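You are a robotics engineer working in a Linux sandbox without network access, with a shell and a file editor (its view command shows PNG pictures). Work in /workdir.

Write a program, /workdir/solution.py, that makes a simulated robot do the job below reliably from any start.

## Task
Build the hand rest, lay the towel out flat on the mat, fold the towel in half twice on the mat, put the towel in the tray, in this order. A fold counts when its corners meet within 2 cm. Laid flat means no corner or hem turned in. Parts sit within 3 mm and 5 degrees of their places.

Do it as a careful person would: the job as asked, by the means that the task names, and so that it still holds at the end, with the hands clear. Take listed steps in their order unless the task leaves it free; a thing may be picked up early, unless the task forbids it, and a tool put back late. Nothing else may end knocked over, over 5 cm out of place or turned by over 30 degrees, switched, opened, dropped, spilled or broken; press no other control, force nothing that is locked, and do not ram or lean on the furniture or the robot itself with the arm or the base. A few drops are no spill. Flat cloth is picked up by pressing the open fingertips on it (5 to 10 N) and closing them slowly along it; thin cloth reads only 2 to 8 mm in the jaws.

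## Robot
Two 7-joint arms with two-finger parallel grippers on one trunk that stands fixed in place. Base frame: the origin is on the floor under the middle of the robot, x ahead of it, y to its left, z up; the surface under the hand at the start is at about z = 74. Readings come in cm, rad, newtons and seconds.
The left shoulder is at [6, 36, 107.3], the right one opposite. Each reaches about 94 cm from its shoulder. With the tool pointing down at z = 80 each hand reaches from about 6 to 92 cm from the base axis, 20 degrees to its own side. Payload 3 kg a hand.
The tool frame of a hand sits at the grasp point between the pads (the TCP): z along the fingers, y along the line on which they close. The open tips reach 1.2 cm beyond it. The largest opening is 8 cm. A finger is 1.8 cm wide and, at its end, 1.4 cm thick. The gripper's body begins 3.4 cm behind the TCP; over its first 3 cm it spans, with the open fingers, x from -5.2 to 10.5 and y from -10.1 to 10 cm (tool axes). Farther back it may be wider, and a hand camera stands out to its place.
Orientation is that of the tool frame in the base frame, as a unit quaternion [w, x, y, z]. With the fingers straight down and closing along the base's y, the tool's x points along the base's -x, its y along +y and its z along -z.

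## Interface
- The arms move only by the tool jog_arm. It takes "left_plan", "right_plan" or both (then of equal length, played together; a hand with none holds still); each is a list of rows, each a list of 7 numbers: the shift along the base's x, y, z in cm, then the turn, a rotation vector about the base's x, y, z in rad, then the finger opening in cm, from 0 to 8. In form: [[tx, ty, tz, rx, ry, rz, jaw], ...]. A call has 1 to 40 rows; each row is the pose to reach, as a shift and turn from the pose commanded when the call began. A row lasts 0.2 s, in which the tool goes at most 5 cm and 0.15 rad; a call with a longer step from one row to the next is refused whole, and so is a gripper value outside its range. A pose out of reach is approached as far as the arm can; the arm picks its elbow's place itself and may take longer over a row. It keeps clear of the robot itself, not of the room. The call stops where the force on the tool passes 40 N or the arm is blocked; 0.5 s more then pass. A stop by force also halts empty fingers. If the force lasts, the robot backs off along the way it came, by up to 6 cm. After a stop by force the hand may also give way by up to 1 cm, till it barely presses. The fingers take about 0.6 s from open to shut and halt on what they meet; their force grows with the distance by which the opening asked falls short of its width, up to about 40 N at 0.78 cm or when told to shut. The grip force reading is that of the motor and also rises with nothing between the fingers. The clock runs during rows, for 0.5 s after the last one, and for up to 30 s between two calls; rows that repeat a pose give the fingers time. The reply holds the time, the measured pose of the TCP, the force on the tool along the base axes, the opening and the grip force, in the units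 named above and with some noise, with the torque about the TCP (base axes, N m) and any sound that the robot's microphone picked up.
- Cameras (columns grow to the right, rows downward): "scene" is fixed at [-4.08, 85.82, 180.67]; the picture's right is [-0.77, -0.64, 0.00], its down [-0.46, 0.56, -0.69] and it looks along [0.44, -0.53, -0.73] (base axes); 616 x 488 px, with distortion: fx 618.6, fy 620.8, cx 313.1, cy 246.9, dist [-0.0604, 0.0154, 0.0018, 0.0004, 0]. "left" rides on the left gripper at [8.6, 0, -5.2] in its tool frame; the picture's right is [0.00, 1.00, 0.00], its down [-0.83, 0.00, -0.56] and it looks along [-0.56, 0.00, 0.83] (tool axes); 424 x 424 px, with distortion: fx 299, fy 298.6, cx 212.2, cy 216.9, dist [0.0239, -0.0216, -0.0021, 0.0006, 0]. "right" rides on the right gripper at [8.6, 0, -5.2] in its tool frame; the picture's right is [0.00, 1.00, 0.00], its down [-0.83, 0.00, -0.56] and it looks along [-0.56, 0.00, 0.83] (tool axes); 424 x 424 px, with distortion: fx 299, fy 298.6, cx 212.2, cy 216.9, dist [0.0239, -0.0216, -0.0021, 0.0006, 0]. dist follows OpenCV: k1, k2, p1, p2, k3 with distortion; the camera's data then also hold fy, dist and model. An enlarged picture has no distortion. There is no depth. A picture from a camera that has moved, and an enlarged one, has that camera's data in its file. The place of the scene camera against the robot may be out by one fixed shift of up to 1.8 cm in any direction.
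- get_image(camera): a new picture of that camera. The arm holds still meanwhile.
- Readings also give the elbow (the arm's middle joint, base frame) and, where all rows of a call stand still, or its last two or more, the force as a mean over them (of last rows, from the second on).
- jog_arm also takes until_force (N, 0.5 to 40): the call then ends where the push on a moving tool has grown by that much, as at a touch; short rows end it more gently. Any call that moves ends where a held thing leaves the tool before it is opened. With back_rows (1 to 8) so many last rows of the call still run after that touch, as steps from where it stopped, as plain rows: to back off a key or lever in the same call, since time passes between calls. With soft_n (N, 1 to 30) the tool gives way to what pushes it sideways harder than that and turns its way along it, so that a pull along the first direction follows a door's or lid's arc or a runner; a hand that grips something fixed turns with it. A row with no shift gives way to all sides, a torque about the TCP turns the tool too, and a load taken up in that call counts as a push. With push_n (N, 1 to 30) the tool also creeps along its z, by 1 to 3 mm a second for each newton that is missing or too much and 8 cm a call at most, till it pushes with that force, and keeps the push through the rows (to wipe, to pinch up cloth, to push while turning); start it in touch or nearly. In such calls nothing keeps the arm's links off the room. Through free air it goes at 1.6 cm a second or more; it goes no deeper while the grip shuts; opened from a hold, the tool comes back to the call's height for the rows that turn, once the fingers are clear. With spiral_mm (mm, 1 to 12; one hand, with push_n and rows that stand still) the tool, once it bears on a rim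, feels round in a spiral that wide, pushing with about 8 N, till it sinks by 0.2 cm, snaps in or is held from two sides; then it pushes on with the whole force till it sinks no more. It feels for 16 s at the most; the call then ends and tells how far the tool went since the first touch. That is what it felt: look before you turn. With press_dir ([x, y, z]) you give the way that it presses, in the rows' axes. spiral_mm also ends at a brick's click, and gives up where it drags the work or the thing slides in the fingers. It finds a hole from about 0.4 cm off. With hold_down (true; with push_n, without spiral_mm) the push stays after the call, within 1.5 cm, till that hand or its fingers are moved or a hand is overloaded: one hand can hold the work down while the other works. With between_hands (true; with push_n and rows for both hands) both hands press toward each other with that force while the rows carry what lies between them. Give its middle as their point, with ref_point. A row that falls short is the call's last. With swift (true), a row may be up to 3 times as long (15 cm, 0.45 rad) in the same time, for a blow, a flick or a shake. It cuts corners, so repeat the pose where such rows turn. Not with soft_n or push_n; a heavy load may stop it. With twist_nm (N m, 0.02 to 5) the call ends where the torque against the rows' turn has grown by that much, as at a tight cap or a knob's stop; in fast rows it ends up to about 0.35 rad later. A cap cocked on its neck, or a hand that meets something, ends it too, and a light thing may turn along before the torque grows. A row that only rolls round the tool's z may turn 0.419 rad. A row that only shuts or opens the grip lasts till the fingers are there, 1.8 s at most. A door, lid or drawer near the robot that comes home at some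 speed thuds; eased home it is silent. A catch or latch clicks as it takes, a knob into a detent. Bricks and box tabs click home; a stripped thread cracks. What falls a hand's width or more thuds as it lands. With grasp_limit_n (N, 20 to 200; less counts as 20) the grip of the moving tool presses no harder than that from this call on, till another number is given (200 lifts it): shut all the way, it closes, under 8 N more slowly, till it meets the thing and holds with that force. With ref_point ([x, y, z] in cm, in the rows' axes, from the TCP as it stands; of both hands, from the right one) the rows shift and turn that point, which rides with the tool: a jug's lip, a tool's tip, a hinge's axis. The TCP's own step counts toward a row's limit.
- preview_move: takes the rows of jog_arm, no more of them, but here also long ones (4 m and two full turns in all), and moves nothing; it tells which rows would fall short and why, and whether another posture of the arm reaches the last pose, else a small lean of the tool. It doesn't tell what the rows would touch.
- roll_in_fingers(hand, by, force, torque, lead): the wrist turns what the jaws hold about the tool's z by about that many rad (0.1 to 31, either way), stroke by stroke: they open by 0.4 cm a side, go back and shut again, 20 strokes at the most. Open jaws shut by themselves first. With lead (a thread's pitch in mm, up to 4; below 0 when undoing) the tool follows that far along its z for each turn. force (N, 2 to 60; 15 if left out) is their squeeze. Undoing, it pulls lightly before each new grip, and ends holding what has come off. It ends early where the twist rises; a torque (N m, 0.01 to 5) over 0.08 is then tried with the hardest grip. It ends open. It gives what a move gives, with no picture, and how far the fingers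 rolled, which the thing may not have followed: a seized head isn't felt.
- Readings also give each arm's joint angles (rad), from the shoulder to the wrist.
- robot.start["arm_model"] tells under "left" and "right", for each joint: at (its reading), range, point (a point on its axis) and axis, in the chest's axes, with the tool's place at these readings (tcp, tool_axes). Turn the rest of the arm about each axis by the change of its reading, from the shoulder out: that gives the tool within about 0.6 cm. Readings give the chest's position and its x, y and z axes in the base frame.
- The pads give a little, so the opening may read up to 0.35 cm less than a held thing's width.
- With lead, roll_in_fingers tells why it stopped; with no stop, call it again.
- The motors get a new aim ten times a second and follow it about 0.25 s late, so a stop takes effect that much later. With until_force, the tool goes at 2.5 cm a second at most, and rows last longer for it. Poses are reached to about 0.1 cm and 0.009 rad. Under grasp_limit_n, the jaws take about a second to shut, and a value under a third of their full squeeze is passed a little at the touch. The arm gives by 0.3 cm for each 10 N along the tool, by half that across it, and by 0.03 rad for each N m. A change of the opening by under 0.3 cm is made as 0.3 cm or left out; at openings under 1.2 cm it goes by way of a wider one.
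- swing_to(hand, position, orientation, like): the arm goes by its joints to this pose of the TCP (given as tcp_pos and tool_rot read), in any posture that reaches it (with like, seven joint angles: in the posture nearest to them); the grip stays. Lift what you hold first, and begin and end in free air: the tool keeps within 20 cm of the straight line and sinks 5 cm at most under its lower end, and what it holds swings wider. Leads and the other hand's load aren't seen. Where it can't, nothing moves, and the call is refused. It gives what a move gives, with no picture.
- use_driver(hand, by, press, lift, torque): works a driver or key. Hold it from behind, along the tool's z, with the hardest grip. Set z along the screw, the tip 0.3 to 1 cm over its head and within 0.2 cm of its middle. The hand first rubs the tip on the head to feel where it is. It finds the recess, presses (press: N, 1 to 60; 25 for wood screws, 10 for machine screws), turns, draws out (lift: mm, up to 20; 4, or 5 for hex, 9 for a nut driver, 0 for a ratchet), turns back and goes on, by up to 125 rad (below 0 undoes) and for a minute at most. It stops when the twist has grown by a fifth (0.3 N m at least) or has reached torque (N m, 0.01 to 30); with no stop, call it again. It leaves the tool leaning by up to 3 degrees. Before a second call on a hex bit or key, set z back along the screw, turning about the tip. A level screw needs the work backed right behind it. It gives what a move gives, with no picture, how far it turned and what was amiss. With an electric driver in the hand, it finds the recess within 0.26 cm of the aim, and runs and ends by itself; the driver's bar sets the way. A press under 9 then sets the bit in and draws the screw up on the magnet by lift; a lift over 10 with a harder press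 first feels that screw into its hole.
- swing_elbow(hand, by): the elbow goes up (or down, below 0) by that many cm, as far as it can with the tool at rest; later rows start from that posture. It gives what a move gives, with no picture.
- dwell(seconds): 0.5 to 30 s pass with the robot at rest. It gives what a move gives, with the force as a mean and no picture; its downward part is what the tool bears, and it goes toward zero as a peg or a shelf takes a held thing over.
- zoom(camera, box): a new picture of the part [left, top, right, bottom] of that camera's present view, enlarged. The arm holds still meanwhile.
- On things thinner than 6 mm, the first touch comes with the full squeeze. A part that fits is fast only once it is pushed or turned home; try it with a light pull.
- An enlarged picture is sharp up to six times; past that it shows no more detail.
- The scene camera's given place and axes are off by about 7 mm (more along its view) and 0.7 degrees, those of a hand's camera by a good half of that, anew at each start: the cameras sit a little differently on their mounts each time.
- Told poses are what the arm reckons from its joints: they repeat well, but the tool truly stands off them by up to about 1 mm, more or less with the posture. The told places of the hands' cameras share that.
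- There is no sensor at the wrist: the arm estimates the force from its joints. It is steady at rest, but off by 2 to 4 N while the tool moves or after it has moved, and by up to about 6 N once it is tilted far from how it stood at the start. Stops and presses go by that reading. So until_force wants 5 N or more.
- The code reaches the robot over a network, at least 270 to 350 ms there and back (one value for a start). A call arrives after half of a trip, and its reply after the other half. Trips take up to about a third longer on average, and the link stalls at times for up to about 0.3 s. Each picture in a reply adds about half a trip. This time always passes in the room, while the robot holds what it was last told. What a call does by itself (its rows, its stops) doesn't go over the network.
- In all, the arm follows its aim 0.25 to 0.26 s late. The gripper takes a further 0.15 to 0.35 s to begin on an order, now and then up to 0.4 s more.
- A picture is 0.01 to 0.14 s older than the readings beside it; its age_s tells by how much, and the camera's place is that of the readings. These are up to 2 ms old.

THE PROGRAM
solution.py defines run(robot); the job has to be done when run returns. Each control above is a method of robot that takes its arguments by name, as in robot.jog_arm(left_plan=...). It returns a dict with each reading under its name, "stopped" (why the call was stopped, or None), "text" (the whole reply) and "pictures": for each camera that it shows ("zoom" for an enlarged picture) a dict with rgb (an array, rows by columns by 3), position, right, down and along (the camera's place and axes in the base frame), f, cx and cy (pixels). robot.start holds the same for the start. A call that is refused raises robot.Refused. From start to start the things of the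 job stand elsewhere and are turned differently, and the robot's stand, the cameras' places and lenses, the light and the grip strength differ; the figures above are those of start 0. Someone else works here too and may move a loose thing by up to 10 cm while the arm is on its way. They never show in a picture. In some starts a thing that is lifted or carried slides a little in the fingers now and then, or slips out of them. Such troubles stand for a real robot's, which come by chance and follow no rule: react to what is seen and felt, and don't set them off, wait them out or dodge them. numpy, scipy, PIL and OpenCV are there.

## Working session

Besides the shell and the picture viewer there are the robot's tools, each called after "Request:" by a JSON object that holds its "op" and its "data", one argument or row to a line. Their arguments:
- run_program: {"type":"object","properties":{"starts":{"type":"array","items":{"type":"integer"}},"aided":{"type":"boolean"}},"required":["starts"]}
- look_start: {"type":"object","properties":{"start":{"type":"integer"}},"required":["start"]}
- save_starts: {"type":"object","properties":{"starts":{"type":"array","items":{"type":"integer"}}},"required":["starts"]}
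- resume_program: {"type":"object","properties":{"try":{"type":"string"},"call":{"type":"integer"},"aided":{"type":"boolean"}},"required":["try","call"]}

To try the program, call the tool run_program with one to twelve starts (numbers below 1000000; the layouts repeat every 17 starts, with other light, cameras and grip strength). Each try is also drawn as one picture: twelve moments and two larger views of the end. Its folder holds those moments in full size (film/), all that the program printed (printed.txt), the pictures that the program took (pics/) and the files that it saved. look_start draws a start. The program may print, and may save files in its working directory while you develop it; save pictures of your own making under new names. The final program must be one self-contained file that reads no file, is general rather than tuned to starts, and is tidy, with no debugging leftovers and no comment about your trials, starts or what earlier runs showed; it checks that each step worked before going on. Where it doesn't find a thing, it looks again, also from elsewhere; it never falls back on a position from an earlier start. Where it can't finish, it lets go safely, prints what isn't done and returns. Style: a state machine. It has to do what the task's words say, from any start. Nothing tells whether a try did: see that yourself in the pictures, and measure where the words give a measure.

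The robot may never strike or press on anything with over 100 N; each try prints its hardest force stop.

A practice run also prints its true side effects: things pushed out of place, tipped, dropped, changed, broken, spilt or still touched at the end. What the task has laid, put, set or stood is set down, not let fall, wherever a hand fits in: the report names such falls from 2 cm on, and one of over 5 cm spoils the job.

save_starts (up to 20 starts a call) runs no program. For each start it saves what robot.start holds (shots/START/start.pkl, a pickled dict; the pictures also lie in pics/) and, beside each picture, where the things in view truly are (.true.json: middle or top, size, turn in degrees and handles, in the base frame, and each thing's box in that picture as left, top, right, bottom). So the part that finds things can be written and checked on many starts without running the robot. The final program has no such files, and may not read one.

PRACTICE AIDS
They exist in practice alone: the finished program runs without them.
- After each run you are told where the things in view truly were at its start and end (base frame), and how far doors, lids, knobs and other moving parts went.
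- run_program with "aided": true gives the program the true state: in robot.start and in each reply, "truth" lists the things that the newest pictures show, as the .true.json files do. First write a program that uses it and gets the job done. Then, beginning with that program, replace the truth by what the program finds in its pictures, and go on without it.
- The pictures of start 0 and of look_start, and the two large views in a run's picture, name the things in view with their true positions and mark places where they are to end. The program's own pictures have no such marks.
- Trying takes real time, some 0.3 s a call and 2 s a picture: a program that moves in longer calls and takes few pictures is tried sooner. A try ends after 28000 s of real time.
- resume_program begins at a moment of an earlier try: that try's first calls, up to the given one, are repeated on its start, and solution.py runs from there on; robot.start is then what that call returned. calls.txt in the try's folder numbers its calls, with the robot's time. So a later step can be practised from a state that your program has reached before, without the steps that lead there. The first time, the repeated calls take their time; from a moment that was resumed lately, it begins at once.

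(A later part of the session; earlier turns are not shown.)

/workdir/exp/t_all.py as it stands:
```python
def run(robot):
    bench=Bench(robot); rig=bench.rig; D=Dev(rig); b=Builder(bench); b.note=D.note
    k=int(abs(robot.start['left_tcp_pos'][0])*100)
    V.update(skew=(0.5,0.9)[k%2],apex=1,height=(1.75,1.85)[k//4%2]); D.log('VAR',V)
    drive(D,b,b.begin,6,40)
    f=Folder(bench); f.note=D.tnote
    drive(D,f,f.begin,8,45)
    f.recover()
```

```bash
cd /workdir && wc -l src/*.py exp/harness.py exp/t_all.py && cat src/e_towel.py
```

```text
  176 src/a_base.py
  199 src/b_rig.py
  251 src/c_things.py
  157 src/c_towel.py
  375 src/d_rest.py
  501 src/e_towel.py
   59 exp/harness.py
    8 exp/t_all.py
 1726 total
# ---------------------------------------------------------------- the towel

@dataclass(frozen=True)
class Pinch:
    """A way to pinch cloth up: the outer finger sweeps the edge towards the inner one, which stays put."""
    opening: float
    outside: float
    dip: float
    force: float
    bulk: float
    least: float


ONE_LAYER = Pinch(opening=3.4, outside=0.3, dip=0.4, force=7, bulk=0.6, least=0.12)
FURTHER_IN = Pinch(opening=4.0, outside=-1.2, dip=0.0, force=8, bulk=0.6, least=0.12)
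TOP_LAYER = Pinch(opening=3.4, outside=-1.8, dip=0.0, force=6, bulk=0.6, least=0.12)
TWO_LAYERS = Pinch(opening=4.5, outside=0.4, dip=0.9, force=7, bulk=1.6, least=0.68)
PACKET = Pinch(opening=6.5, outside=0.5, dip=1.6, force=6, bulk=2.5, least=1.05)
BUNCH = Pinch(opening=5.0, outside=2.5, dip=0.0, force=7, bulk=5.0, least=0.12)
# A fold's arc: the share of the way, the height as a share of the way's length, and the hand's lean.
ARC = ((0.04, 0.075, 0), (0.2, 0.265, 0), (0.4, 0.42, 0.1), (0.55, 0.435, 0.2), (0.8, 0.245, 0.4),
       (0.95, 0.075, 0.5), (1, 0, 0.5))


def wrist_margin(hand, xy, yaw):
    """How much further the wrist could turn either way, with the upright tool at that place and yaw."""
    return 2.6 - abs(wrap(yaw - bearing(xy[:2] - SHOULDER[hand][:2]) + 0.8 * SIDE[hand]))


def triangulate(corners):
    """The tip of a corner seen from two places, with its height."""
    def tips(z):
        return np.array([c.view.on_plane(c.view.project(at_height(c.tip, MAT_TOP + LAYER)), z) for c in corners])

    heights = np.arange(MAT_TOP + LAYER, TABLE + 6, 0.1)
    return tips(min(heights, key=lambda z: dist(*tips(z)) ** 2 + 0.02 * (z - heights[0]) ** 2))[-1]


class Folder:
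    """The states that spread the towel, fold it and put it in the tray."""

    def __init__(self, bench):
        self.bench, self.rig = bench, bench.rig
        self.tray = None
        self.towel = None
        self.holding = {}
        self.reached = self.begin
        self.misses = 0
        self.lays = 0
        self.points = 0
        self.setbacks = 0

    # ---- what is where

    def obstacles(self):
        """Points of the leaflet behind the mat and of the tray's rim."""
        leaflet = place(box((20,), np.arange(-24, 30), np.arange(0, 27)), self.bench.mat)
        leaflet[:, 0] += 0.55 * (leaflet[:, 2] - TABLE)
        edge = np.linspace(-TRAY.length / 2, TRAY.length / 2, 21)
        rim = np.vstack([box(edge, edge[::20], (TRAY.height,)), box(edge[::20], edge, (TRAY.height,))])
        return np.vstack([leaflet, place(rim, self.tray)])

    def look_down(self, hand, xy, height=41):
        """A picture from over a place, or from as near to that as the arm comes."""
        self.rig.rise(hand, CRUISE + 5)
        eye = vec(min(xy[0], self.bench.mat[0] + 6), xy[1], TABLE + height)
        self.rig.go(hand, *camera_pose(eye, 0.0, 0.1 + math.atan2(xy[0] - eye[0], height)), 8.0)
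        return self.rig.look(hand)

    def find_tray(self):
        self.bench.make_way("right")
        grid = Grid(self.bench.mat[:2] + (-30, -60), self.bench.mat[:2] + (30, 10), 0.5)
        views = []
        for x, y in ((-7, -31), (-3, -22), (-10, -38)):
            views.append(self.look_down("right", self.bench.on_mat(x, y), 36))
            pose = find(views, TRAY, grid, hints=[self.tray] * (self.tray is not None))
            if pose is not None:
                pose = fit(views, TRAY, vec(pose[:2], TABLE, pose[3]))[0]
                self.tray = vec(pose[:3], wrap(pose[3], math.pi / 2))
                self.note("found", TRAY, self.tray, "")
                return
        raise Setback("the tray is not to be seen")

    def overview(self, hand):
        """The towel's outline, looked for where it last was and then all over the table."""
        self.bench.make_way(hand)
        spots = [self.towel] + [self.bench.on_mat(x, y) for x, y in ((0, 0), (12, -30), (0, 22), (-8, -28))]
        for spot in spots:
            try:
                outline = Outline(self.look_down(hand, spot), spot, 40)
            except Setback:
                continue
            if dist(outline.middle, spot[:2]) > 7 or outline.hidden.any():
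                outline = Outline(self.look_down(hand, outline.middle, 43), outline.middle, 40)
            if outline.hidden.any():
                self.bench.park(hand)
                outline = Outline(self.look_down(hand, outline.middle, 45), outline.middle, 40)
            self.towel = outline.middle
            self.note("outline", outline, None, "")
            return outline
        raise Setback("the towel is not to be seen")

    # ---- handling

    def aim(self, hand, edge, inward, pinch, swings=(0.0,)):
        """The cost, closing direction and yaw of the best way for a hand to pinch an edge; None if there is none."""
        options, obstacles = [], self.obstacles()
        for swing, face in product(swings, (1, -1)):
            along = heading(bearing(inward) + swing)
            yaw = bearing(along) + face * SIDE[hand] * math.pi / 2
            pose = vec(edge[:2] + along * (pinch.opening / 2 - pinch.outside), MAT_TOP + 1.4, yaw)
            margin = wrist_margin(hand, pose, yaw)
            if margin > 0.05 and STRETCH[0] - 0.5 < stretch(hand, pose[:3], tool_rot(yaw)) < STRETCH[1] - 0.5:
                if hand_clearance(pose, pinch.opening, obstacles) > 0.4:
                    options.append((abs(swing) + 0.9 * (face < 0) + max(0.0, 0.3 - margin), along, yaw))
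        return min(options, key=lambda option: option[0], default=None)

    def aim_at(self, hand, corner):
        return self.aim(hand, corner.tip, corner.inward, ONE_LAYER, (0.0, -0.35, 0.35, -0.7, 0.7))

    def pinch(self, hand, edge, inward, yaw, pinch):
        """Presses the open fingertips on the cloth and closes them slowly along it; returns whether it is held."""
        rig, inward3 = self.rig, vec(inward, 0)
        inner = vec(edge[:2], MAT_TOP + pinch.dip) + inward3 * (pinch.opening - pinch.outside)

        def pose(opening):
            opening = max(opening, pinch.bulk)
            roll = leaning(-inward, min(0.3, math.asin(pinch.dip / (opening + 1.4))))
            return inner + roll @ (UP * TIP - inward3 * opening / 2), roll @ tool_rot(yaw)

        pos, rot = pose(pinch.opening)
        raised = max(edge[2] - MAT_TOP, 0.4)
        rig.rise(hand, pos[2] + raised + 8)
        rig.travel(3.0, **{hand: [(pos + UP * (raised + 8), rot, pinch.opening), (pos + UP * (raised + 3),)]})
        if dist(rig.pos(hand)[:2], pos[:2]) > 0.5:
            raise Setback(f"the {hand} arm falls short")
        if not rig.follow({hand: [(pos - 2 * UP, rot)]}, 0.4, until_force=6):
            raise Setback("the fingers found nothing to press on")
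        for _ in range(5):
            opening = min(rig.width(hand), pinch.opening)
            pos, rot = pose(opening)
            steps = [opening] * 3 + list(np.arange(opening - 0.35, 1.19, -0.35)) + [0.0] * 3
            rows = [vec(pose(step)[0] - pos, rotvec(pose(step)[1] @ rot.T), step) for step in steps]
            if not rig.jog({hand: rows}, push_n=pinch.force, press_dir=[0, 0, -1]):
                break
        self.holding[hand] = bearing(inward) - yaw
        rig.grip(hand, 0.0)
        rig.go(hand, rig.pos(hand) + UP * 1.5 + inward3 * 0.2, step=1.0)
        self.note("pinched", None, rig.pos(hand), (hand, rig.width(hand), rig.squeeze(hand)))
        if rig.width(hand) < pinch.least:
            self.let_go([hand])
        return hand in self.holding

    def pinch_corner(self, hand, corner, pinches=(ONE_LAYER, FURTHER_IN)):
        """Looks at a corner from close by and pinches it, in one way after another till it is held."""
        rig = self.rig
        _, inward, yaw = self.aim_at(hand, corner)
        for pinch in pinches:
            rig.rise(hand, CRUISE)
            rig.go(hand, vec(corner.tip + inward, CRUISE), tool_rot(yaw), pinch.opening)
            again = Outline(rig.look(hand), corner.tip, 9).tip_near(corner)
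            if again is None:
                raise Setback("the corner is not where it was")
            tip = triangulate([corner, again]) if pinch is pinches[0] else vec(again.tip, MAT_TOP + LAYER)
            self.note("corner", again, tip, hand)
            if self.pinch(hand, tip, inward, yaw, pinch):
                return
        raise Setback("the pinch did not take the corner")

    def pinch_edge(self, hand, edge, inward, yaw, pinch):
        if not self.pinch(hand, edge, inward, yaw, pinch):
            raise Setback("the pinch did not take the edge")

    def carry(self, step, **ways):
        """Moves hands that hold the towel."""
        stopped = self.rig.follow(ways, step)
        if stopped or any(self.rig.width(hand) < 0.08 for hand in self.holding):
            raise Setback(stopped or "the towel has slipped out")

    def let_go(self, hands=HANDS, opening=4.0, away=(0, 0)):
        """Opens the fingers slowly, so that the pinched edge springs back, and lifts them off."""
        rig, ways = self.rig, {}
        for hand in [hand for hand in hands if hand in self.holding]:
            pos = rig.pos(hand)
            ways[hand] = [(None, None, jaw) for jaw in (*np.linspace(max(1.2, rig.width(hand) + 0.4), opening, 4), opening)]
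            ways[hand] += [(pos + vec(away, 2),), (pos + vec(away, 12),)]
            del self.holding[hand]
        if ways:
            rig.travel(3.0, **ways)

    def facing(self, hand, xy, inward):
        """The yaw at which the pinched cloth leaves the hand in a direction, as it did when it lay."""
        yaw = bearing(inward) - self.holding[hand]
        return split_rot(hand, tool_rot(yaw if wrist_margin(hand, xy, yaw) > 0.25 else yaw + math.pi))[0]

    # ---- spreading

    def begin(self):
        self.bench.calibrate("right")
        self.find_tray()
        self.towel = self.bench.on_mat(16, -28)
        return self.look_over

    def look_over(self):
        """Sees how the towel lies, and chooses what brings it nearer to lying flat."""
        self.reached = self.look_over
        outline = self.overview("right")
        if lies_flat(outline) and self.well_placed(outline):
            return partial(self.fold_once, outline)
        pair = self.best_pair(outline) if self.lays < 4 else None
        if pair:
            return partial(self.take_pair, *pair)
        self.lays = 0
        return partial(self.lift, outline, lambda corner: corner.doubt * (outline.span(corner.tip) < 36))

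    def well_placed(self, outline):
        tips = place(at_height([c.tip for c in outline.quad()], TABLE), invert(self.bench.mat))
        return np.all(np.abs(tips[:, :2]) < (MAT.length / 2, MAT.width / 2)) and tips[:, 0].max() < 15.3

    def best_pair(self, outline):
        """The left and right corner that most likely end one edge of the towel, if the hands can take them."""
        nearly_open = outline.area > 0.72 * TOWEL ** 2
        corners = outline.quad() if nearly_open else [c for c in outline.corners if c.doubt < 1.3]
        options = []
        for left, right in product(corners, repeat=2):
            gap = left.tip - right.tip
            if 24 < np.linalg.norm(gap) < 31 and abs(wrap(bearing(gap) - math.pi / 2)) < 1.1:
                aims = self.aim_at("left", left), self.aim_at("right", right)
                if None not in aims:
                    cost = min(left.doubt, 3) + min(right.doubt, 3) + 0.3 * (aims[0][0] + aims[1][0])
                    cost += 0.3 * min(outline.stray(left.tip, right.tip), 4) + 0.3 * abs(np.linalg.norm(gap) - TOWEL)
                    options.append((cost, left, right))
        cost, *pair = min(options, key=lambda option: option[0], default=(math.inf,))
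        self.note("pair", None, None, (round(cost, 1), nearly_open))
        return pair if cost < (7.0 if nearly_open else 3.5) else None

    def lift(self, outline, doubt):
        """Pinches the likeliest corner with the nearer hand, or else the middle of the heap."""
        options = []
        for hand, corner in product(HANDS, outline.corners):
            aim = self.aim_at(hand, corner)
            if aim and SIDE[hand] * (corner.tip[1] - self.bench.mat[1]) > -18:
                options.append((doubt(corner) + 0.2 * aim[0] + dist(corner.tip, SHOULDER[hand][:2]) / 100, hand, corner))
        options.sort(key=lambda option: option[0])
        self.misses += 1
        if options and self.misses % 3:
            _, hand, corner = options[0]
            self.bench.make_way(hand)
            self.pinch_corner(hand, corner)
        else:
            hand = min(HANDS, key=lambda h: dist(outline.middle, SHOULDER[h][:2]))
            spots = [p + (outline.middle - p) * share for p in outline.points[::15] for share in (0.3, 0.6, 1.0)]
            aims = [(spot, self.aim(hand, spot, vec(0, 1), BUNCH, (0.0, -0.8, 0.8, 1.6))) for spot in spots]
            spot, aim = max((a for a in aims if a[1]), key=lambda a: outline.depth(a[0]), default=(None, None))
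            if aim is None:
                raise Setback("the towel is out of reach")
            self.bench.make_way(hand)
            self.pinch_edge(hand, vec(spot, TABLE + 7), *aim[1:], BUNCH)
        return partial(self.trail, hand)

    def trail(self, hand):
        """Lets the towel hang from one hand and draws it down across the mat, which lays its farthest corner bare."""
        rig, side, on_mat = self.rig, SIDE[hand], self.bench.on_mat
        top, pos = TABLE + 44, rig.pos(hand)
        start, end = on_mat(9, -16 * side, top), on_mat(-8, 22 * side, TABLE + 6.5)
        lane = unit((end - start)[:2])
        rot = leaning(lane, 0.4) @ tool_rot(self.facing(hand, end, -lane))
        over = vec(min(pos[0], start[0]), pos[1], top)
        self.carry(3.0, **{hand: [(vec(pos[:2], max(pos[2], CRUISE + 4)),), (over, rot), (start,)]})
        self.towel = on_mat(0, 0)
        self.carry(2.0, **{hand: [(start,)] * 4 + [(start + vec(lane * 8, -5),), (end,)]})
        self.misses = 0
        return partial(self.regrasp, hand)

    def from_held(self, hand):
        """The outline of the towel while a hand holds it, and its corners that may be next to the held one."""
        free, held = OTHER[hand], self.rig.pos(hand)[:2]
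        outline = Outline(self.look_down(free, self.bench.on_mat(0, -3 * SIDE[hand]), 43), self.towel, 40)
        self.note("outline", outline, held, np.linalg.norm(outline.points - held, axis=1).max())
        return outline, [c for c in outline.corners if 24.5 < dist(c.tip, held) < 30.5
                         and SIDE[hand] * (held - c.tip)[1] > 6 and self.aim_at(free, c)]

    def regrasp(self, hand):
        """With a corner in hand, takes a second one; with any other point, changes to a corner."""
        free, held = OTHER[hand], self.rig.pos(hand)[:2]
        outline, neighbours = self.from_held(hand)
        tail = outline.farthest(np.linalg.norm(outline.points - held, axis=1))
        if dist(tail.tip, held) < 33 or not self.aim_at(free, tail):
            self.bench.park(free)
            self.carry(2.0, **{hand: [(vec(held, TABLE + 5), tool_rot(self.rig.yaw(hand)))]})
            self.let_go()
            return partial(self.lift, self.overview(free), lambda c: 0.4 * min(c.doubt, 3) - 0.3 * dist(c.tip, held))
        if neighbours and neighbours[0].doubt < 1.0:
            self.pinch_corner(free, neighbours[0])
            return partial(self.lay_out, neighbours[0].inward)
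        self.pinch_corner(free, tail)
        return partial(self.lay_triangle, free)

    def lay_triangle(self, keeper):
        """Hangs the towel by two opposite corners and lays it down doubled, the other two corners at its point."""
        on_mat = self.bench.on_mat
        half = self.hang(on_mat(10, 2, TABLE + 27), 19.3, 0)
        path = ((10, 23), (5, 19), (-8, 5), (-11, 4))
        self.carry(2.0, **{h: [(on_mat(x, 2 + SIDE[h] * half, TABLE + z),) for x, z in path] for h in HANDS})
        self.towel = on_mat(-3, 2)
        self.let_go([OTHER[keeper]])
        return partial(self.take_point, keeper)

    def take_point(self, hand):
        """Pinches the upper of the two corners at the triangle's point."""
        free, held, ahead = OTHER[hand], self.rig.pos(hand)[:2], heading(self.bench.mat[3])
        outline, neighbours = self.from_held(hand)
        point = max(neighbours, key=lambda c: c.tip @ ahead - 1.5 * c.doubt, default=None)
        if point is None or (point.tip - held) @ ahead < 10:
            point = outline.farthest(outline.points @ ahead)
        if not (22 < dist(point.tip, held) < 31 and (point.tip - held) @ ahead > 10 and self.aim_at(free, point)):
            self.bench.park(free)
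            return partial(self.trail, hand)
        self.points += 1
        self.pinch_corner(free, point, (ONE_LAYER, TOP_LAYER) if (self.points + V["apex"]) % 2 else (TOP_LAYER, ONE_LAYER))
        if self.rig.width(free) > 0.68:
            self.let_go([free])
            self.pinch_corner(free, point, [TOP_LAYER])
        return partial(self.lay_out, point.inward)

    def take_pair(self, left, right):
        self.bench.make_way("left")
        self.pinch_corner("left", left)
        self.pinch_corner("right", right)
        return partial(self.lay_out, left.inward + right.inward)

    def hang(self, middle, half, way):
        """Lifts the towel and draws it taut between the hands, to half each side of a point or as far as it gives."""
        rig = self.rig
        gap = (rig.pos("left") - rig.pos("right"))[:2]
        start = (rig.pos("left") + rig.pos("right"))[:2] / 2
        slack = min(np.linalg.norm(gap) / 2, half - 0.8)
        path = np.linspace(vec(start, CRUISE - 5), vec(0.7 * middle[:2] + 0.3 * start, middle[2] + 2), 9)
        angles = np.linspace(bearing(gap), math.pi / 2, 9)
        ways = {}
        for hand, side in SIDE.items():
            yaws = np.linspace(rig.yaw(hand), self.facing(hand, self.bench.on_mat(0, half * side), vec(-way, -side)), 9)
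            ways[hand] = [(at + side * slack * vec(heading(angle), 0), tool_rot(yaw))
                          for at, angle, yaw in zip(path, angles, yaws)] + [(middle + vec(0, side * slack, 0),)]
        self.carry(3.0, **ways)
        taut = rig.follow({h: [(middle + vec(0, SIDE[h] * half, 0),)] for h in HANDS}, 0.3, until_force=6)
        half = dist(rig.pos("left"), rig.pos("right")) / 2 - (0.4 if taut else 0.0)
        self.note("hang", None, vec(way, slack, half, rig.width("left"), rig.width("right")), taut is not None)
        return half

    def lay_out(self, inward):
        """Hangs the towel by one edge and draws it onto the mat, with the side that lay inward of that edge trailing."""
        rig, on_mat = self.rig, self.bench.on_mat
        self.lays += 1
        way = np.sign(across((rig.pos("left") - rig.pos("right"))[:2]) @ inward)
        half = self.hang(on_mat(-1.2 - 17.5 * way, 0.8, TABLE + 32), 13.3, way)
        path = ((-17.5, 30), (-11, 26), (9, 5), (13.2, 3.5))
        self.carry(2.0, **{h: [(on_mat(-1.2 + x * way, 0.8 + SIDE[h] * half, TABLE + z),) for x, z in path] for h in HANDS})
        self.towel = on_mat(-1, 0)
        self.let_go()
        return self.look_over

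    # ---- folding

    def fold_over(self, goals, along):
        """Takes the pinched edge in an arc to where it is to lie, and lets go."""
        ways = {}
        for hand, goal in goals.items():
            start, yaw = self.rig.pos(hand), self.rig.yaw(hand)
            ways[hand] = [(start + (goal - start) * share + UP * height * dist(start, goal),
                           leaning(along, lean) @ tool_rot(yaw)) for share, height, lean in ARC]
        self.carry(2.0, **ways)
        self.let_go(HANDS, 3.5, 2 * along)

    def fold_once(self, outline):
        """Lays the far edge on the near one, with both hands."""
        near_right, far_right, far_left, near_left = (corner.tip for corner in outline.quad())
        hem = unit(far_left - far_right)
        along, goals = across(hem), {}
        self.bench.make_way("left")
        for hand, far, near in (("left", far_left, near_left), ("right", far_right, near_right)):
            inset = -SIDE[hand] * 2.4 * hem
            self.pinch_edge(hand, vec(far + inset, MAT_TOP), along, bearing(along) + SIDE[hand] * math.pi / 2, ONE_LAYER)
            goals[hand] = vec(near + inset - 2.4 * along + V["skew"] * (0.85 * SIDE[hand] * along - hem), MAT_TOP + 3.1)
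        self.fold_over(goals, along)
        self.towel = (3 * (near_left + near_right) + far_left + far_right) / 8
        return self.check_once

    def check_once(self):
        self.reached = self.check_once
        outline = self.overview("right")
        if np.abs(sides(outline.quad()) - (14.8, 30.1, 14.8, 30.1)).max() > 1.2:
            return self.look_over
        return partial(self.fold_twice, outline)

    def fold_twice(self, outline):
        """Lays the left end on the right one."""
        near_right, far_right, far_left, near_left = (corner.tip for corner in outline.quad())
        left, right = (near_left + far_left) / 2, (near_right + far_right) / 2
        along = unit(right - left)
        self.bench.make_way("left")
        self.pinch_edge("left", vec(left, MAT_TOP + LAYER), along, bearing(along) + math.pi / 2, TWO_LAYERS)
        self.fold_over({"left": vec(right - 3.3 * along, MAT_TOP + 4.4)}, along)
        self.towel = (3 * right + left) / 4
        return partial(self.check_twice, [near_right + 0.3 * (across(along) - along)])

    def packet(self, outline, floor):
        """Looks straight down on the corners of the twice folded towel."""
        self.rig.rise("right", CRUISE)
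        self.rig.go("right", jaw=8.0)
        corner, middle = outline.quad()[0].tip, vec(outline.middle, floor + 1.5)
        around = middle + box((-11, 11), (-11, 11), (0,))
        view = self.rig.look_at("right", vec(0.7 * corner + 0.3 * middle[:2], middle[2]), 30, around=around)
        return Packet(Outline(view, middle, 16, floor + 1.2))

    def nudge(self, point, shift, height):
        """Draws the top layer along under the closed fingertips."""
        rig, start = self.rig, vec(point, height + TIP)
        rig.travel(3.0, right=[(start + 7 * UP, tool_rot(), 0.0), (start + 2.5 * UP,)])
        if rig.lower("right", start[2], 7):
            start = rig.pos("right") + 0.3 * UP
        end = start + vec(shift, 0)
        rig.travel(0.5, right=[(start,), (end,), (end,), (end + UP,)])

    def tidy(self, outline, floor, covered=()):
        """Nudges the top corner towards the others while that helps; returns how far apart the corners are."""
        before = math.inf
        for tries in range(4):
            packet = self.packet(outline, floor)
            corners = [packet.top, *packet.tips, *covered]
            spread = max(dist(a, b) for a, b in product(corners, repeat=2))
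            way = max((tip - packet.top for tip in corners), key=np.linalg.norm)
            self.note("packet", packet, way, (tries, spread))
            if np.linalg.norm(way) < 1.3 or tries == 3 or tries == 2 and spread > before - 0.2:
                break
            before = spread
            shift = unit(way) * min(np.linalg.norm(way) - 0.8, 1.8)
            self.nudge(packet.top + vec(2.5, 4.5) @ packet.axes, shift, floor + V["height"] - 0.1 * tries)
        return spread

    def is_packet(self, outline):
        return np.abs(sides(outline.quad()) - 15.2).max() < 1.9

    def check_twice(self, covered=()):
        self.reached = self.check_twice
        outline = self.overview("right")
        if not self.is_packet(outline):
            return self.check_once
        self.tidy(outline, MAT_TOP, covered)
        return self.stow

    def stow(self):
        """Takes the folded towel by an edge, the open one if it can, and lays it in the tray."""
        rig, hand = self.rig, "right"
        self.find_tray()
        corners = [corner.tip for corner in self.overview(hand).quad()]
        edges = [((a + b) / 2, across(unit(b - a))) for a, b in zip(corners, corners[1:])]
        edge, aim = next(((e, aim) for e, inward in edges if (aim := self.aim(hand, e, inward, PACKET))), (None, None))
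        if aim is None:
            raise Setback("the folded towel is out of reach")
        _, inward, yaw = aim
        self.pinch_edge(hand, vec(edge, MAT_TOP + 4 * LAYER), inward, yaw, PACKET)
        start, swing = rig.pos(hand), wrap(self.tray[3] - bearing(inward), math.pi / 2)
        back, floor = vec(heading(bearing(inward) + swing), 0), vec(self.tray[:2], TRAY_FLOOR)
        lifting = [(start + vec(inward * x, z),) for x, z in ((1.5, 3.5), (8, 11), (10, 18))]
        self.carry(1.5, **{hand: lifting + [(floor + 9.5 * back + 20 * UP, tool_rot(yaw + swing))]})
        self.carry(1.5, **{hand: [(floor + x * back + z * UP,) for x, z in ((7.6, 14), (-2.4, 4.6), (-4.4, 2.6))]})
        self.towel = self.tray[:2]
        self.let_go(HANDS, 5.5)
        return self.check_stowed

    def check_stowed(self):
        self.reached = self.check_stowed
        self.find_tray()
        outline = self.overview("right")
        if not self.is_packet(outline):
            return self.look_over
        inside = np.abs(place(at_height(outline.points, TABLE), invert(self.tray))[:, :2]).max()
        self.note("tray", None, inside, "")
        if inside > TRAY.width / 2:
            return self.stow
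        self.tidy(outline, TRAY_FLOOR)
        return None

    def recover(self):
        rig = self.rig
        self.setbacks += 1
        held = [hand for hand in self.holding if rig.width(hand) > 0.08]
        if held and rig.pos(held[0])[2] > TABLE + 8:
            middle = np.mean([rig.pos(hand) for hand in self.holding], 0)
            shift = self.bench.on_mat(-4, 0, TABLE + 8) - middle
            rig.follow({hand: [(rig.pos(hand) + shift, tool_rot(rig.yaw(hand)))] for hand in self.holding}, 2.0)
            self.towel = self.bench.on_mat(0, 0)
        self.let_go()
        for hand in HANDS:
            self.bench.park(hand)
        return self.reached

    def note(self, *a):
        pass
```

```bash
cd /workdir && cat src/b_rig.py exp/harness.py exp/t_all.py mk.sh sm.sh lg.sh
```

```text
# ---------------------------------------------------------------- the robot

class Setback(Exception):
    """A step did not go as meant. The state machine looks again and takes it from there."""


def split_rot(hand, rot):
    """A tool orientation as a yaw, within the turn that the hand's wrist allows, and a lean."""
    swing = np.cross(-UP, rot[:, 2])
    lean = unit(swing) * math.atan2(np.linalg.norm(swing), -rot[2, 2])
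    upright = turn(-lean) @ rot
    middle = -0.9 * SIDE[hand]
    yaw = middle + wrap(bearing(-upright[:2, 0]) - middle)
    return vec(yaw, turn([0, 0, -yaw]) @ lean)


def join_rot(parts):
    return turn([0, 0, parts[0]]) @ turn(parts[1:]) @ tool_rot()


def leaning(towards, angle):
    """The turn that leans an upright hand's wrist in a direction."""
    return turn(vec(across(towards), 0) * angle)


def stretch(hand, pos, rot):
    """How far from the shoulder the wrist joint has to be for a tool pose."""
    to_shoulder = SHOULDER[hand] - (pos - WRIST_BEHIND * rot[:, 2])
    along = to_shoulder @ rot[:, 2]
    return math.hypot(along, np.linalg.norm(to_shoulder - along * rot[:, 2]) - WRIST_ASIDE)


def eased(hand, row):
    """A row of position, orientation and opening, with the tool leaning as far as the arm needs to get there."""
    pos, rot = row[:3], join_rot(row[3:7])
    outward = unit((pos - SHOULDER[hand])[:2]) * (1 if stretch(hand, pos, rot) < np.mean(STRETCH) else -1)
    for angle in np.arange(0, 1.0, 0.02):
        leant = leaning(outward, angle) @ rot
        if STRETCH[0] < stretch(hand, pos, leant) < STRETCH[1]:
            return vec(pos, split_rot(hand, leant), row[7]) if angle else row
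    return row


def subdivided(track, step):
    """Steps along a track of rows for one or two hands, none of them longer than the arms accept."""
    rows = [track[0]]
    for goal in track[1:]:
        change = goal - rows[-1]
        longest = max(np.linalg.norm(change[:, :3], axis=1).max() / step,
                      np.linalg.norm(change[:, 3:7], axis=1).max() / 0.13)
        rows += list(np.linspace(rows[-1], goal, max(1, math.ceil(longest - 0.01)) + 1)[1:])
    return rows


def camera_pose(eye, yaw=0.0, tilt=0.0):
    """The tool pose that puts the hand's camera at eye, looking down and by tilt towards yaw."""
    rot = tool_rot(yaw, tilt - CAMERA_TILT)
    return np.asarray(eye, float) - rot @ CAMERA_AT, rot


class Rig:
    """Moves the hands to poses in the base frame, and keeps the newest readings."""

    def __init__(self, robot):
        self.robot = robot
        self.read = dict(robot.start)
        self.jaw = {h: 0.0 if self.read[h + "_grip_force"] > 5 else min(self.width(h), 8.0) for h in HANDS}
        self.mount = {h: np.zeros(6) for h in HANDS}
        self.cast = {h: USUAL_CAST for h in HANDS}

    def call(self, name, **args):
        try:
            reply = getattr(self.robot, name)(**args)
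        except self.robot.Refused as refusal:
            raise Setback(f"{name} was refused: {refusal}") from refusal
        self.read.update(reply)
        return reply

    def pos(self, hand):
        return np.array(self.read[hand + "_tcp_pos"], float)

    def rot(self, hand):
        w, x, y, z = self.read[hand + "_tool_rot"]
        return Rotation.from_quat([x, y, z, w]).as_matrix()

    def yaw(self, hand):
        return split_rot(hand, self.rot(hand))[0]

    def pose(self, hand):
        return vec(self.pos(hand), self.yaw(hand))

    def width(self, hand):
        return float(self.read[hand + "_gripper_width"])

    def squeeze(self, hand):
        return float(self.read[hand + "_grip_force"])

    def force(self, hand):
        return np.array(self.read[hand + "_wrist_force"], float)

    def jog(self, plans, **options):
        """Plays rows as they are; returns why the call stopped, or None."""
        rows = {h + "_plan": np.round(np.array(plan, float), 4).tolist() for h, plan in plans.items()}
        stopped = self.call("jog_arm", **rows, **options)["stopped"]
        for hand, plan in plans.items():
            self.jaw[hand] = float(plan[-1][6])
        return stopped

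    def follow(self, ways, step=4.5, **options):
        """Takes each hand through its (position, rotation, opening) stations; None keeps a value."""
        track = [np.array([vec(self.pos(h), split_rot(h, self.rot(h)), self.jaw[h]) for h in ways])]
        for stations in zip_longest(*ways.values(), fillvalue=()):
            track.append(track[-1].copy())
            for hand, row, station in zip(ways, track[-1], stations):
                pos, rot, jaw = (*station, None, None, None)[:3]
                row[:3] = row[:3] if pos is None else pos
                row[3:7] = row[3:7] if rot is None else split_rot(hand, rot)
                row[7] = row[7] if jaw is None else jaw
        track = subdivided(track, step)
        track = subdivided(track[:1] + [np.array([*map(eased, ways, rows)]) for rows in track[1:]], step)
        for first in range(0, len(track) - 1, 40):
            plans = {}
            for hand, (base, *rows) in zip(ways, np.swapaxes(track[first:first + 41], 0, 1)):
                plans[hand] = [vec(row[:3] - base[:3], rotvec(join_rot(row[3:7]) @ join_rot(base[3:7]).T), row[7])
                               for row in rows]
            stopped = self.jog(plans, **options)
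            if stopped:
                return stopped
        return None

    def travel(self, step=4.5, **ways):
        """Like follow, through free air: a stop is a setback."""
        stopped = self.follow(ways, step)
        if stopped:
            raise Setback(stopped)

    def go(self, hand, pos=None, rot=None, jaw=None, step=4.5):
        self.travel(step, **{hand: [(pos, rot, jaw)]})

    def rise(self, hand, z):
        if self.pos(hand)[2] < z - 0.3:
            self.go(hand, vec(self.pos(hand)[:2], z), step=3.0)

    def settle(self, hand, pos, rot):
        """Brings the tool to a pose as exactly as the arm can."""
        for _ in range(3):
            self.go(hand, pos, rot, step=3.0)
            if dist(self.pos(hand)[:2], pos[:2]) < 0.04:
                break
        self.expect(hand, pos, rot)

    def expect(self, hand, pos, rot):
        if dist(self.pos(hand), pos) > 0.5 or np.linalg.norm(rotvec(self.rot(hand) @ rot.T)) > 0.1:
            raise Setback(f"the {hand} arm falls short")

    def drift(self, hand):
        """How far the upper arm has rolled out of its plain posture."""
        return abs(self.read[hand + "_joint angles"][2])

    def unwind(self, hand):
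        """Gives an arm its plain posture again, with the tool where it is."""
        pos, side = self.pos(hand), SIDE[hand]
        swing = bearing(pos - SHOULDER[hand])
        self.call("swing_to", hand=hand, position=pos.tolist(), orientation=list(self.read[hand + "_tool_rot"]),
                  like=[-side * swing, -0.4, 0.0, 2.6, 0.0, 0.9, side * (self.yaw(hand) - swing)])

    def grip(self, hand, jaw):
        self.jog({hand: [vec(np.zeros(6), jaw)]})

    def lower(self, hand, z, force=6.0):
        """Goes straight down to the height z, or to a touch before it; returns whether it touched."""
        return self.follow({hand: [(vec(self.pos(hand)[:2], z),)]}, 0.4, until_force=force) is not None

    def look(self, hand, around=None):
        """A picture of the hand's camera; enlarged to the given points, if any."""
        if around is None:
            return self.corrected(hand, self.call("get_image", camera=hand)["pictures"][hand])
        whole = self.robot.start["pictures"][hand]
        size = whole["rgb"].shape[1]
        local = ((np.asarray(around, float) - self.pos(hand)) @ self.rot(hand) - CAMERA_AT) @ CAMERA_AXES
        pixels = local[:, :2] / np.maximum(local[:, 2:], 1.0) * whole["f"] + [whole["cx"], whole["cy"]]
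        half = float(np.clip(np.ptp(pixels, axis=0).max() / 2, size / 10, size / 2))
        middle = np.clip((pixels.min(0) + pixels.max(0)) / 2, half, size - half)
        box = [int(round(v)) for v in vec(middle - half, middle + half)]
        return self.corrected(hand, self.call("zoom", camera=hand, box=box)["pictures"]["zoom"])

    def corrected(self, hand, picture):
        view = View(picture, self.cast[hand])
        view.hide_fingers(self.width(hand))
        return view.remounted(self.mount[hand])

    def look_at(self, hand, point, far, yaw=0.0, tilt=0.0, around=None):
        """Takes the hand's camera to where it sees the point from that far, and takes a picture."""
        self.go(hand, *camera_pose(point + far * vec(-math.sin(tilt) * heading(yaw), math.cos(tilt)), yaw, tilt))
        return self.look(hand, around)


import json,time
class Dev:
    def __init__(self,rig):
        np.set_printoptions(precision=2,suppress=True,linewidth=250)
        self.LOG=open('log.txt','w'); self.n=0; self.rig=rig; self.shots=[]; self.t0=time.time(); self.state=''
        call=rig.call
        def counted(name,**k):
            r=call(name,**k); self.n+=1
            if r.get('stopped') and 'as much as was asked' not in r['stopped']: self.log('   STOP',self.n,r['stopped'][:110])
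            for line in r.get('text','').split('\n'):
                if 'out of reach' in line: self.log('   SHORT',self.n,line[:4],line[55:200])
            if name in('get_image','zoom'):
                h=k['camera']
                self.shots.append(dict(n=self.n,state=self.state,hand=h,width=rig.width(h) if h in HANDS else 0,mount=list(rig.mount.get(h,np.zeros(6))),cast=[float(x) for x in rig.cast.get(h,USUAL_CAST)],truth=r.get('truth'),read={k:v for k,v in rig.read.items() if 'tcp_pos' in k or 'tool_rot' in k or 'width' in k}))
                json.dump(self.shots,open('shots.json','w'))
            return r
        rig.call=counted
    def log(self,*a): print(*a,file=self.LOG,flush=True)
    def note(self,tag,kind,pose,x):
        tr=''; rig=self.rig
        if kind is not None and tag!='grip' and rig.read.get('truth'):
            ts=[t for t in rig.read['truth'] if 'centre' in t and t['name'].endswith('foot' if kind is FRAME else kind.name.split()[-1])]
            if ts:
                t=min(ts,key=lambda t:dist(t['centre'][:2],pose[:2]))
                tr=f"err {pose[:3]-vec(t['centre'][:2],t['foot_top_z'][0])} {math.degrees(wrap(pose[3]-math.radians(t['yaw']),math.pi))*(kind is not LEG):.1f} tilt {t['tilt']}"
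        self.log(' ',self.n,tag,kind.name if kind else '',pose,x if not isinstance(x,float) else round(x,2),tr)
    def towel(self):
        t=[t for t in self.rig.read.get('truth') or [] if t['name']=='towel']
        return t[0] if t else None
    def tnote(self,tag,thing,pose,x):
        t=self.towel(); own=np.array(t['own_corners']) if t else None
        def err(c): return round(float(np.linalg.norm(c.view.on_plane(c.view.project(own),74.63)[:,:2]-c.tip,axis=1).min()),1) if t else None
        if tag=='outline':
            q=thing.quad()
            self.log(' ',self.n,'outline area',round(thing.area),'open',t and t['lies_open'],'len',x and round(x,1),'sides',sides(q),
                ' '.join(f"(d{c.doubt:.1f} e{err(c)}"+(f" r{dist(c.tip,pose):.0f})" if pose is not None else ")") for c in thing.corners[:5]))
            if t and (t['lies_open']>0.9 or 'check' in self.state): self.log('      own',own.tolist())
            if t and self.state=='look_over' and t['lies_open']>0.9:
                r=own[:,:2]-own[:,:2].mean(0); self.ids=[int(np.argmax(r@w)) for w in ((-1,-1),(1,-1),(1,1),(-1,1))]
            if t and self.state=='check_once' and hasattr(self,'ids'):
                o=own[self.ids]; self.log('      gaps',(o[1]-o[0]).round(1),(o[2]-o[3]).round(1))
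        elif tag=='packet':
            if not t: return self.log(' ',self.n,'packet',x[0],'way',pose,'seen %.1f'%x[1])
            o=own[self.ids]; msg=' '.join(str((p-o[0]).round(1)) for p in o[1:])+' max %.1f'%max(dist(a[:2],b[:2]) for a in o for b in o)
            self.log(' ',self.n,'packet',x[0],msg,'seen %.1f'%x[1],'way',pose.round(1),'err',(thing.top-o[3,:2]).round(1))
        elif tag=='corner':
            e=(pose-own)[np.argmin(np.linalg.norm(own-pose,axis=1))] if t else None
            self.log(' ',self.n,'corner',x,pose,'doubt',round(thing.doubt,1),'err',e)
        else: self.note(tag,thing,pose if pose is not None else '',x)
V={}
def drive(D,job,state,limit,steps):
    rig=D.rig; trace=[]
    while state and job.setbacks<limit and steps:
        steps-=1; D.state=getattr(state,'func',state).__name__
        D.log(D.state,D.n,rig.read['time_s'],'q3',*[rig.read[h+'_joint angles'][2] for h in HANDS]); trace.append(''.join(w[0] for w in D.state.split('_')) if '_' in D.state else D.state[:2])
        try: state=state()
        except Setback as e:
            D.log('SETBACK',D.n,e); state=job.recover
    D.log('END',state and 'UNFINISHED',D.n,round(rig.read['time_s']),' '.join(trace) if isinstance(job,Folder) else '')
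def run(robot):
    bench=Bench(robot); rig=bench.rig; D=Dev(rig); b=Builder(bench); b.note=D.note
    k=int(abs(robot.start['left_tcp_pos'][0])*100)
    V.update(skew=(0.5,0.9)[k%2],apex=1,height=(1.75,1.85)[k//4%2]); D.log('VAR',V)
    drive(D,b,b.begin,6,40)
    f=Folder(bench); f.note=D.tnote
    drive(D,f,f.begin,8,45)
    f.recover()
#!/bin/bash
cd /workdir; cat src/a_base.py src/c_things.py src/c_towel.py src/b_rig.py src/d_rest.py src/e_towel.py "$@" > solution.py; python3 -m py_compile solution.py
#!/bin/bash
# sm.sh RUN [regex]: summary of the logs
for r in /workdir/runs/$1_start*; do echo "== ${r##*_start}"; grep -E "${2:-^VAR|^END|^SETBACK|gaps|packet}" $r/log.txt | sed 's/\[ */[/g; s/  */ /g; s/ \]/]/g' | cut -c1-${3:-125}; done
#!/bin/bash
# lg.sh RUN_startS [from-regex]
sed -n "/^${2:-begin}/,\$p" /workdir/runs/$1/log.txt | cut -c1-${3:-190}
```

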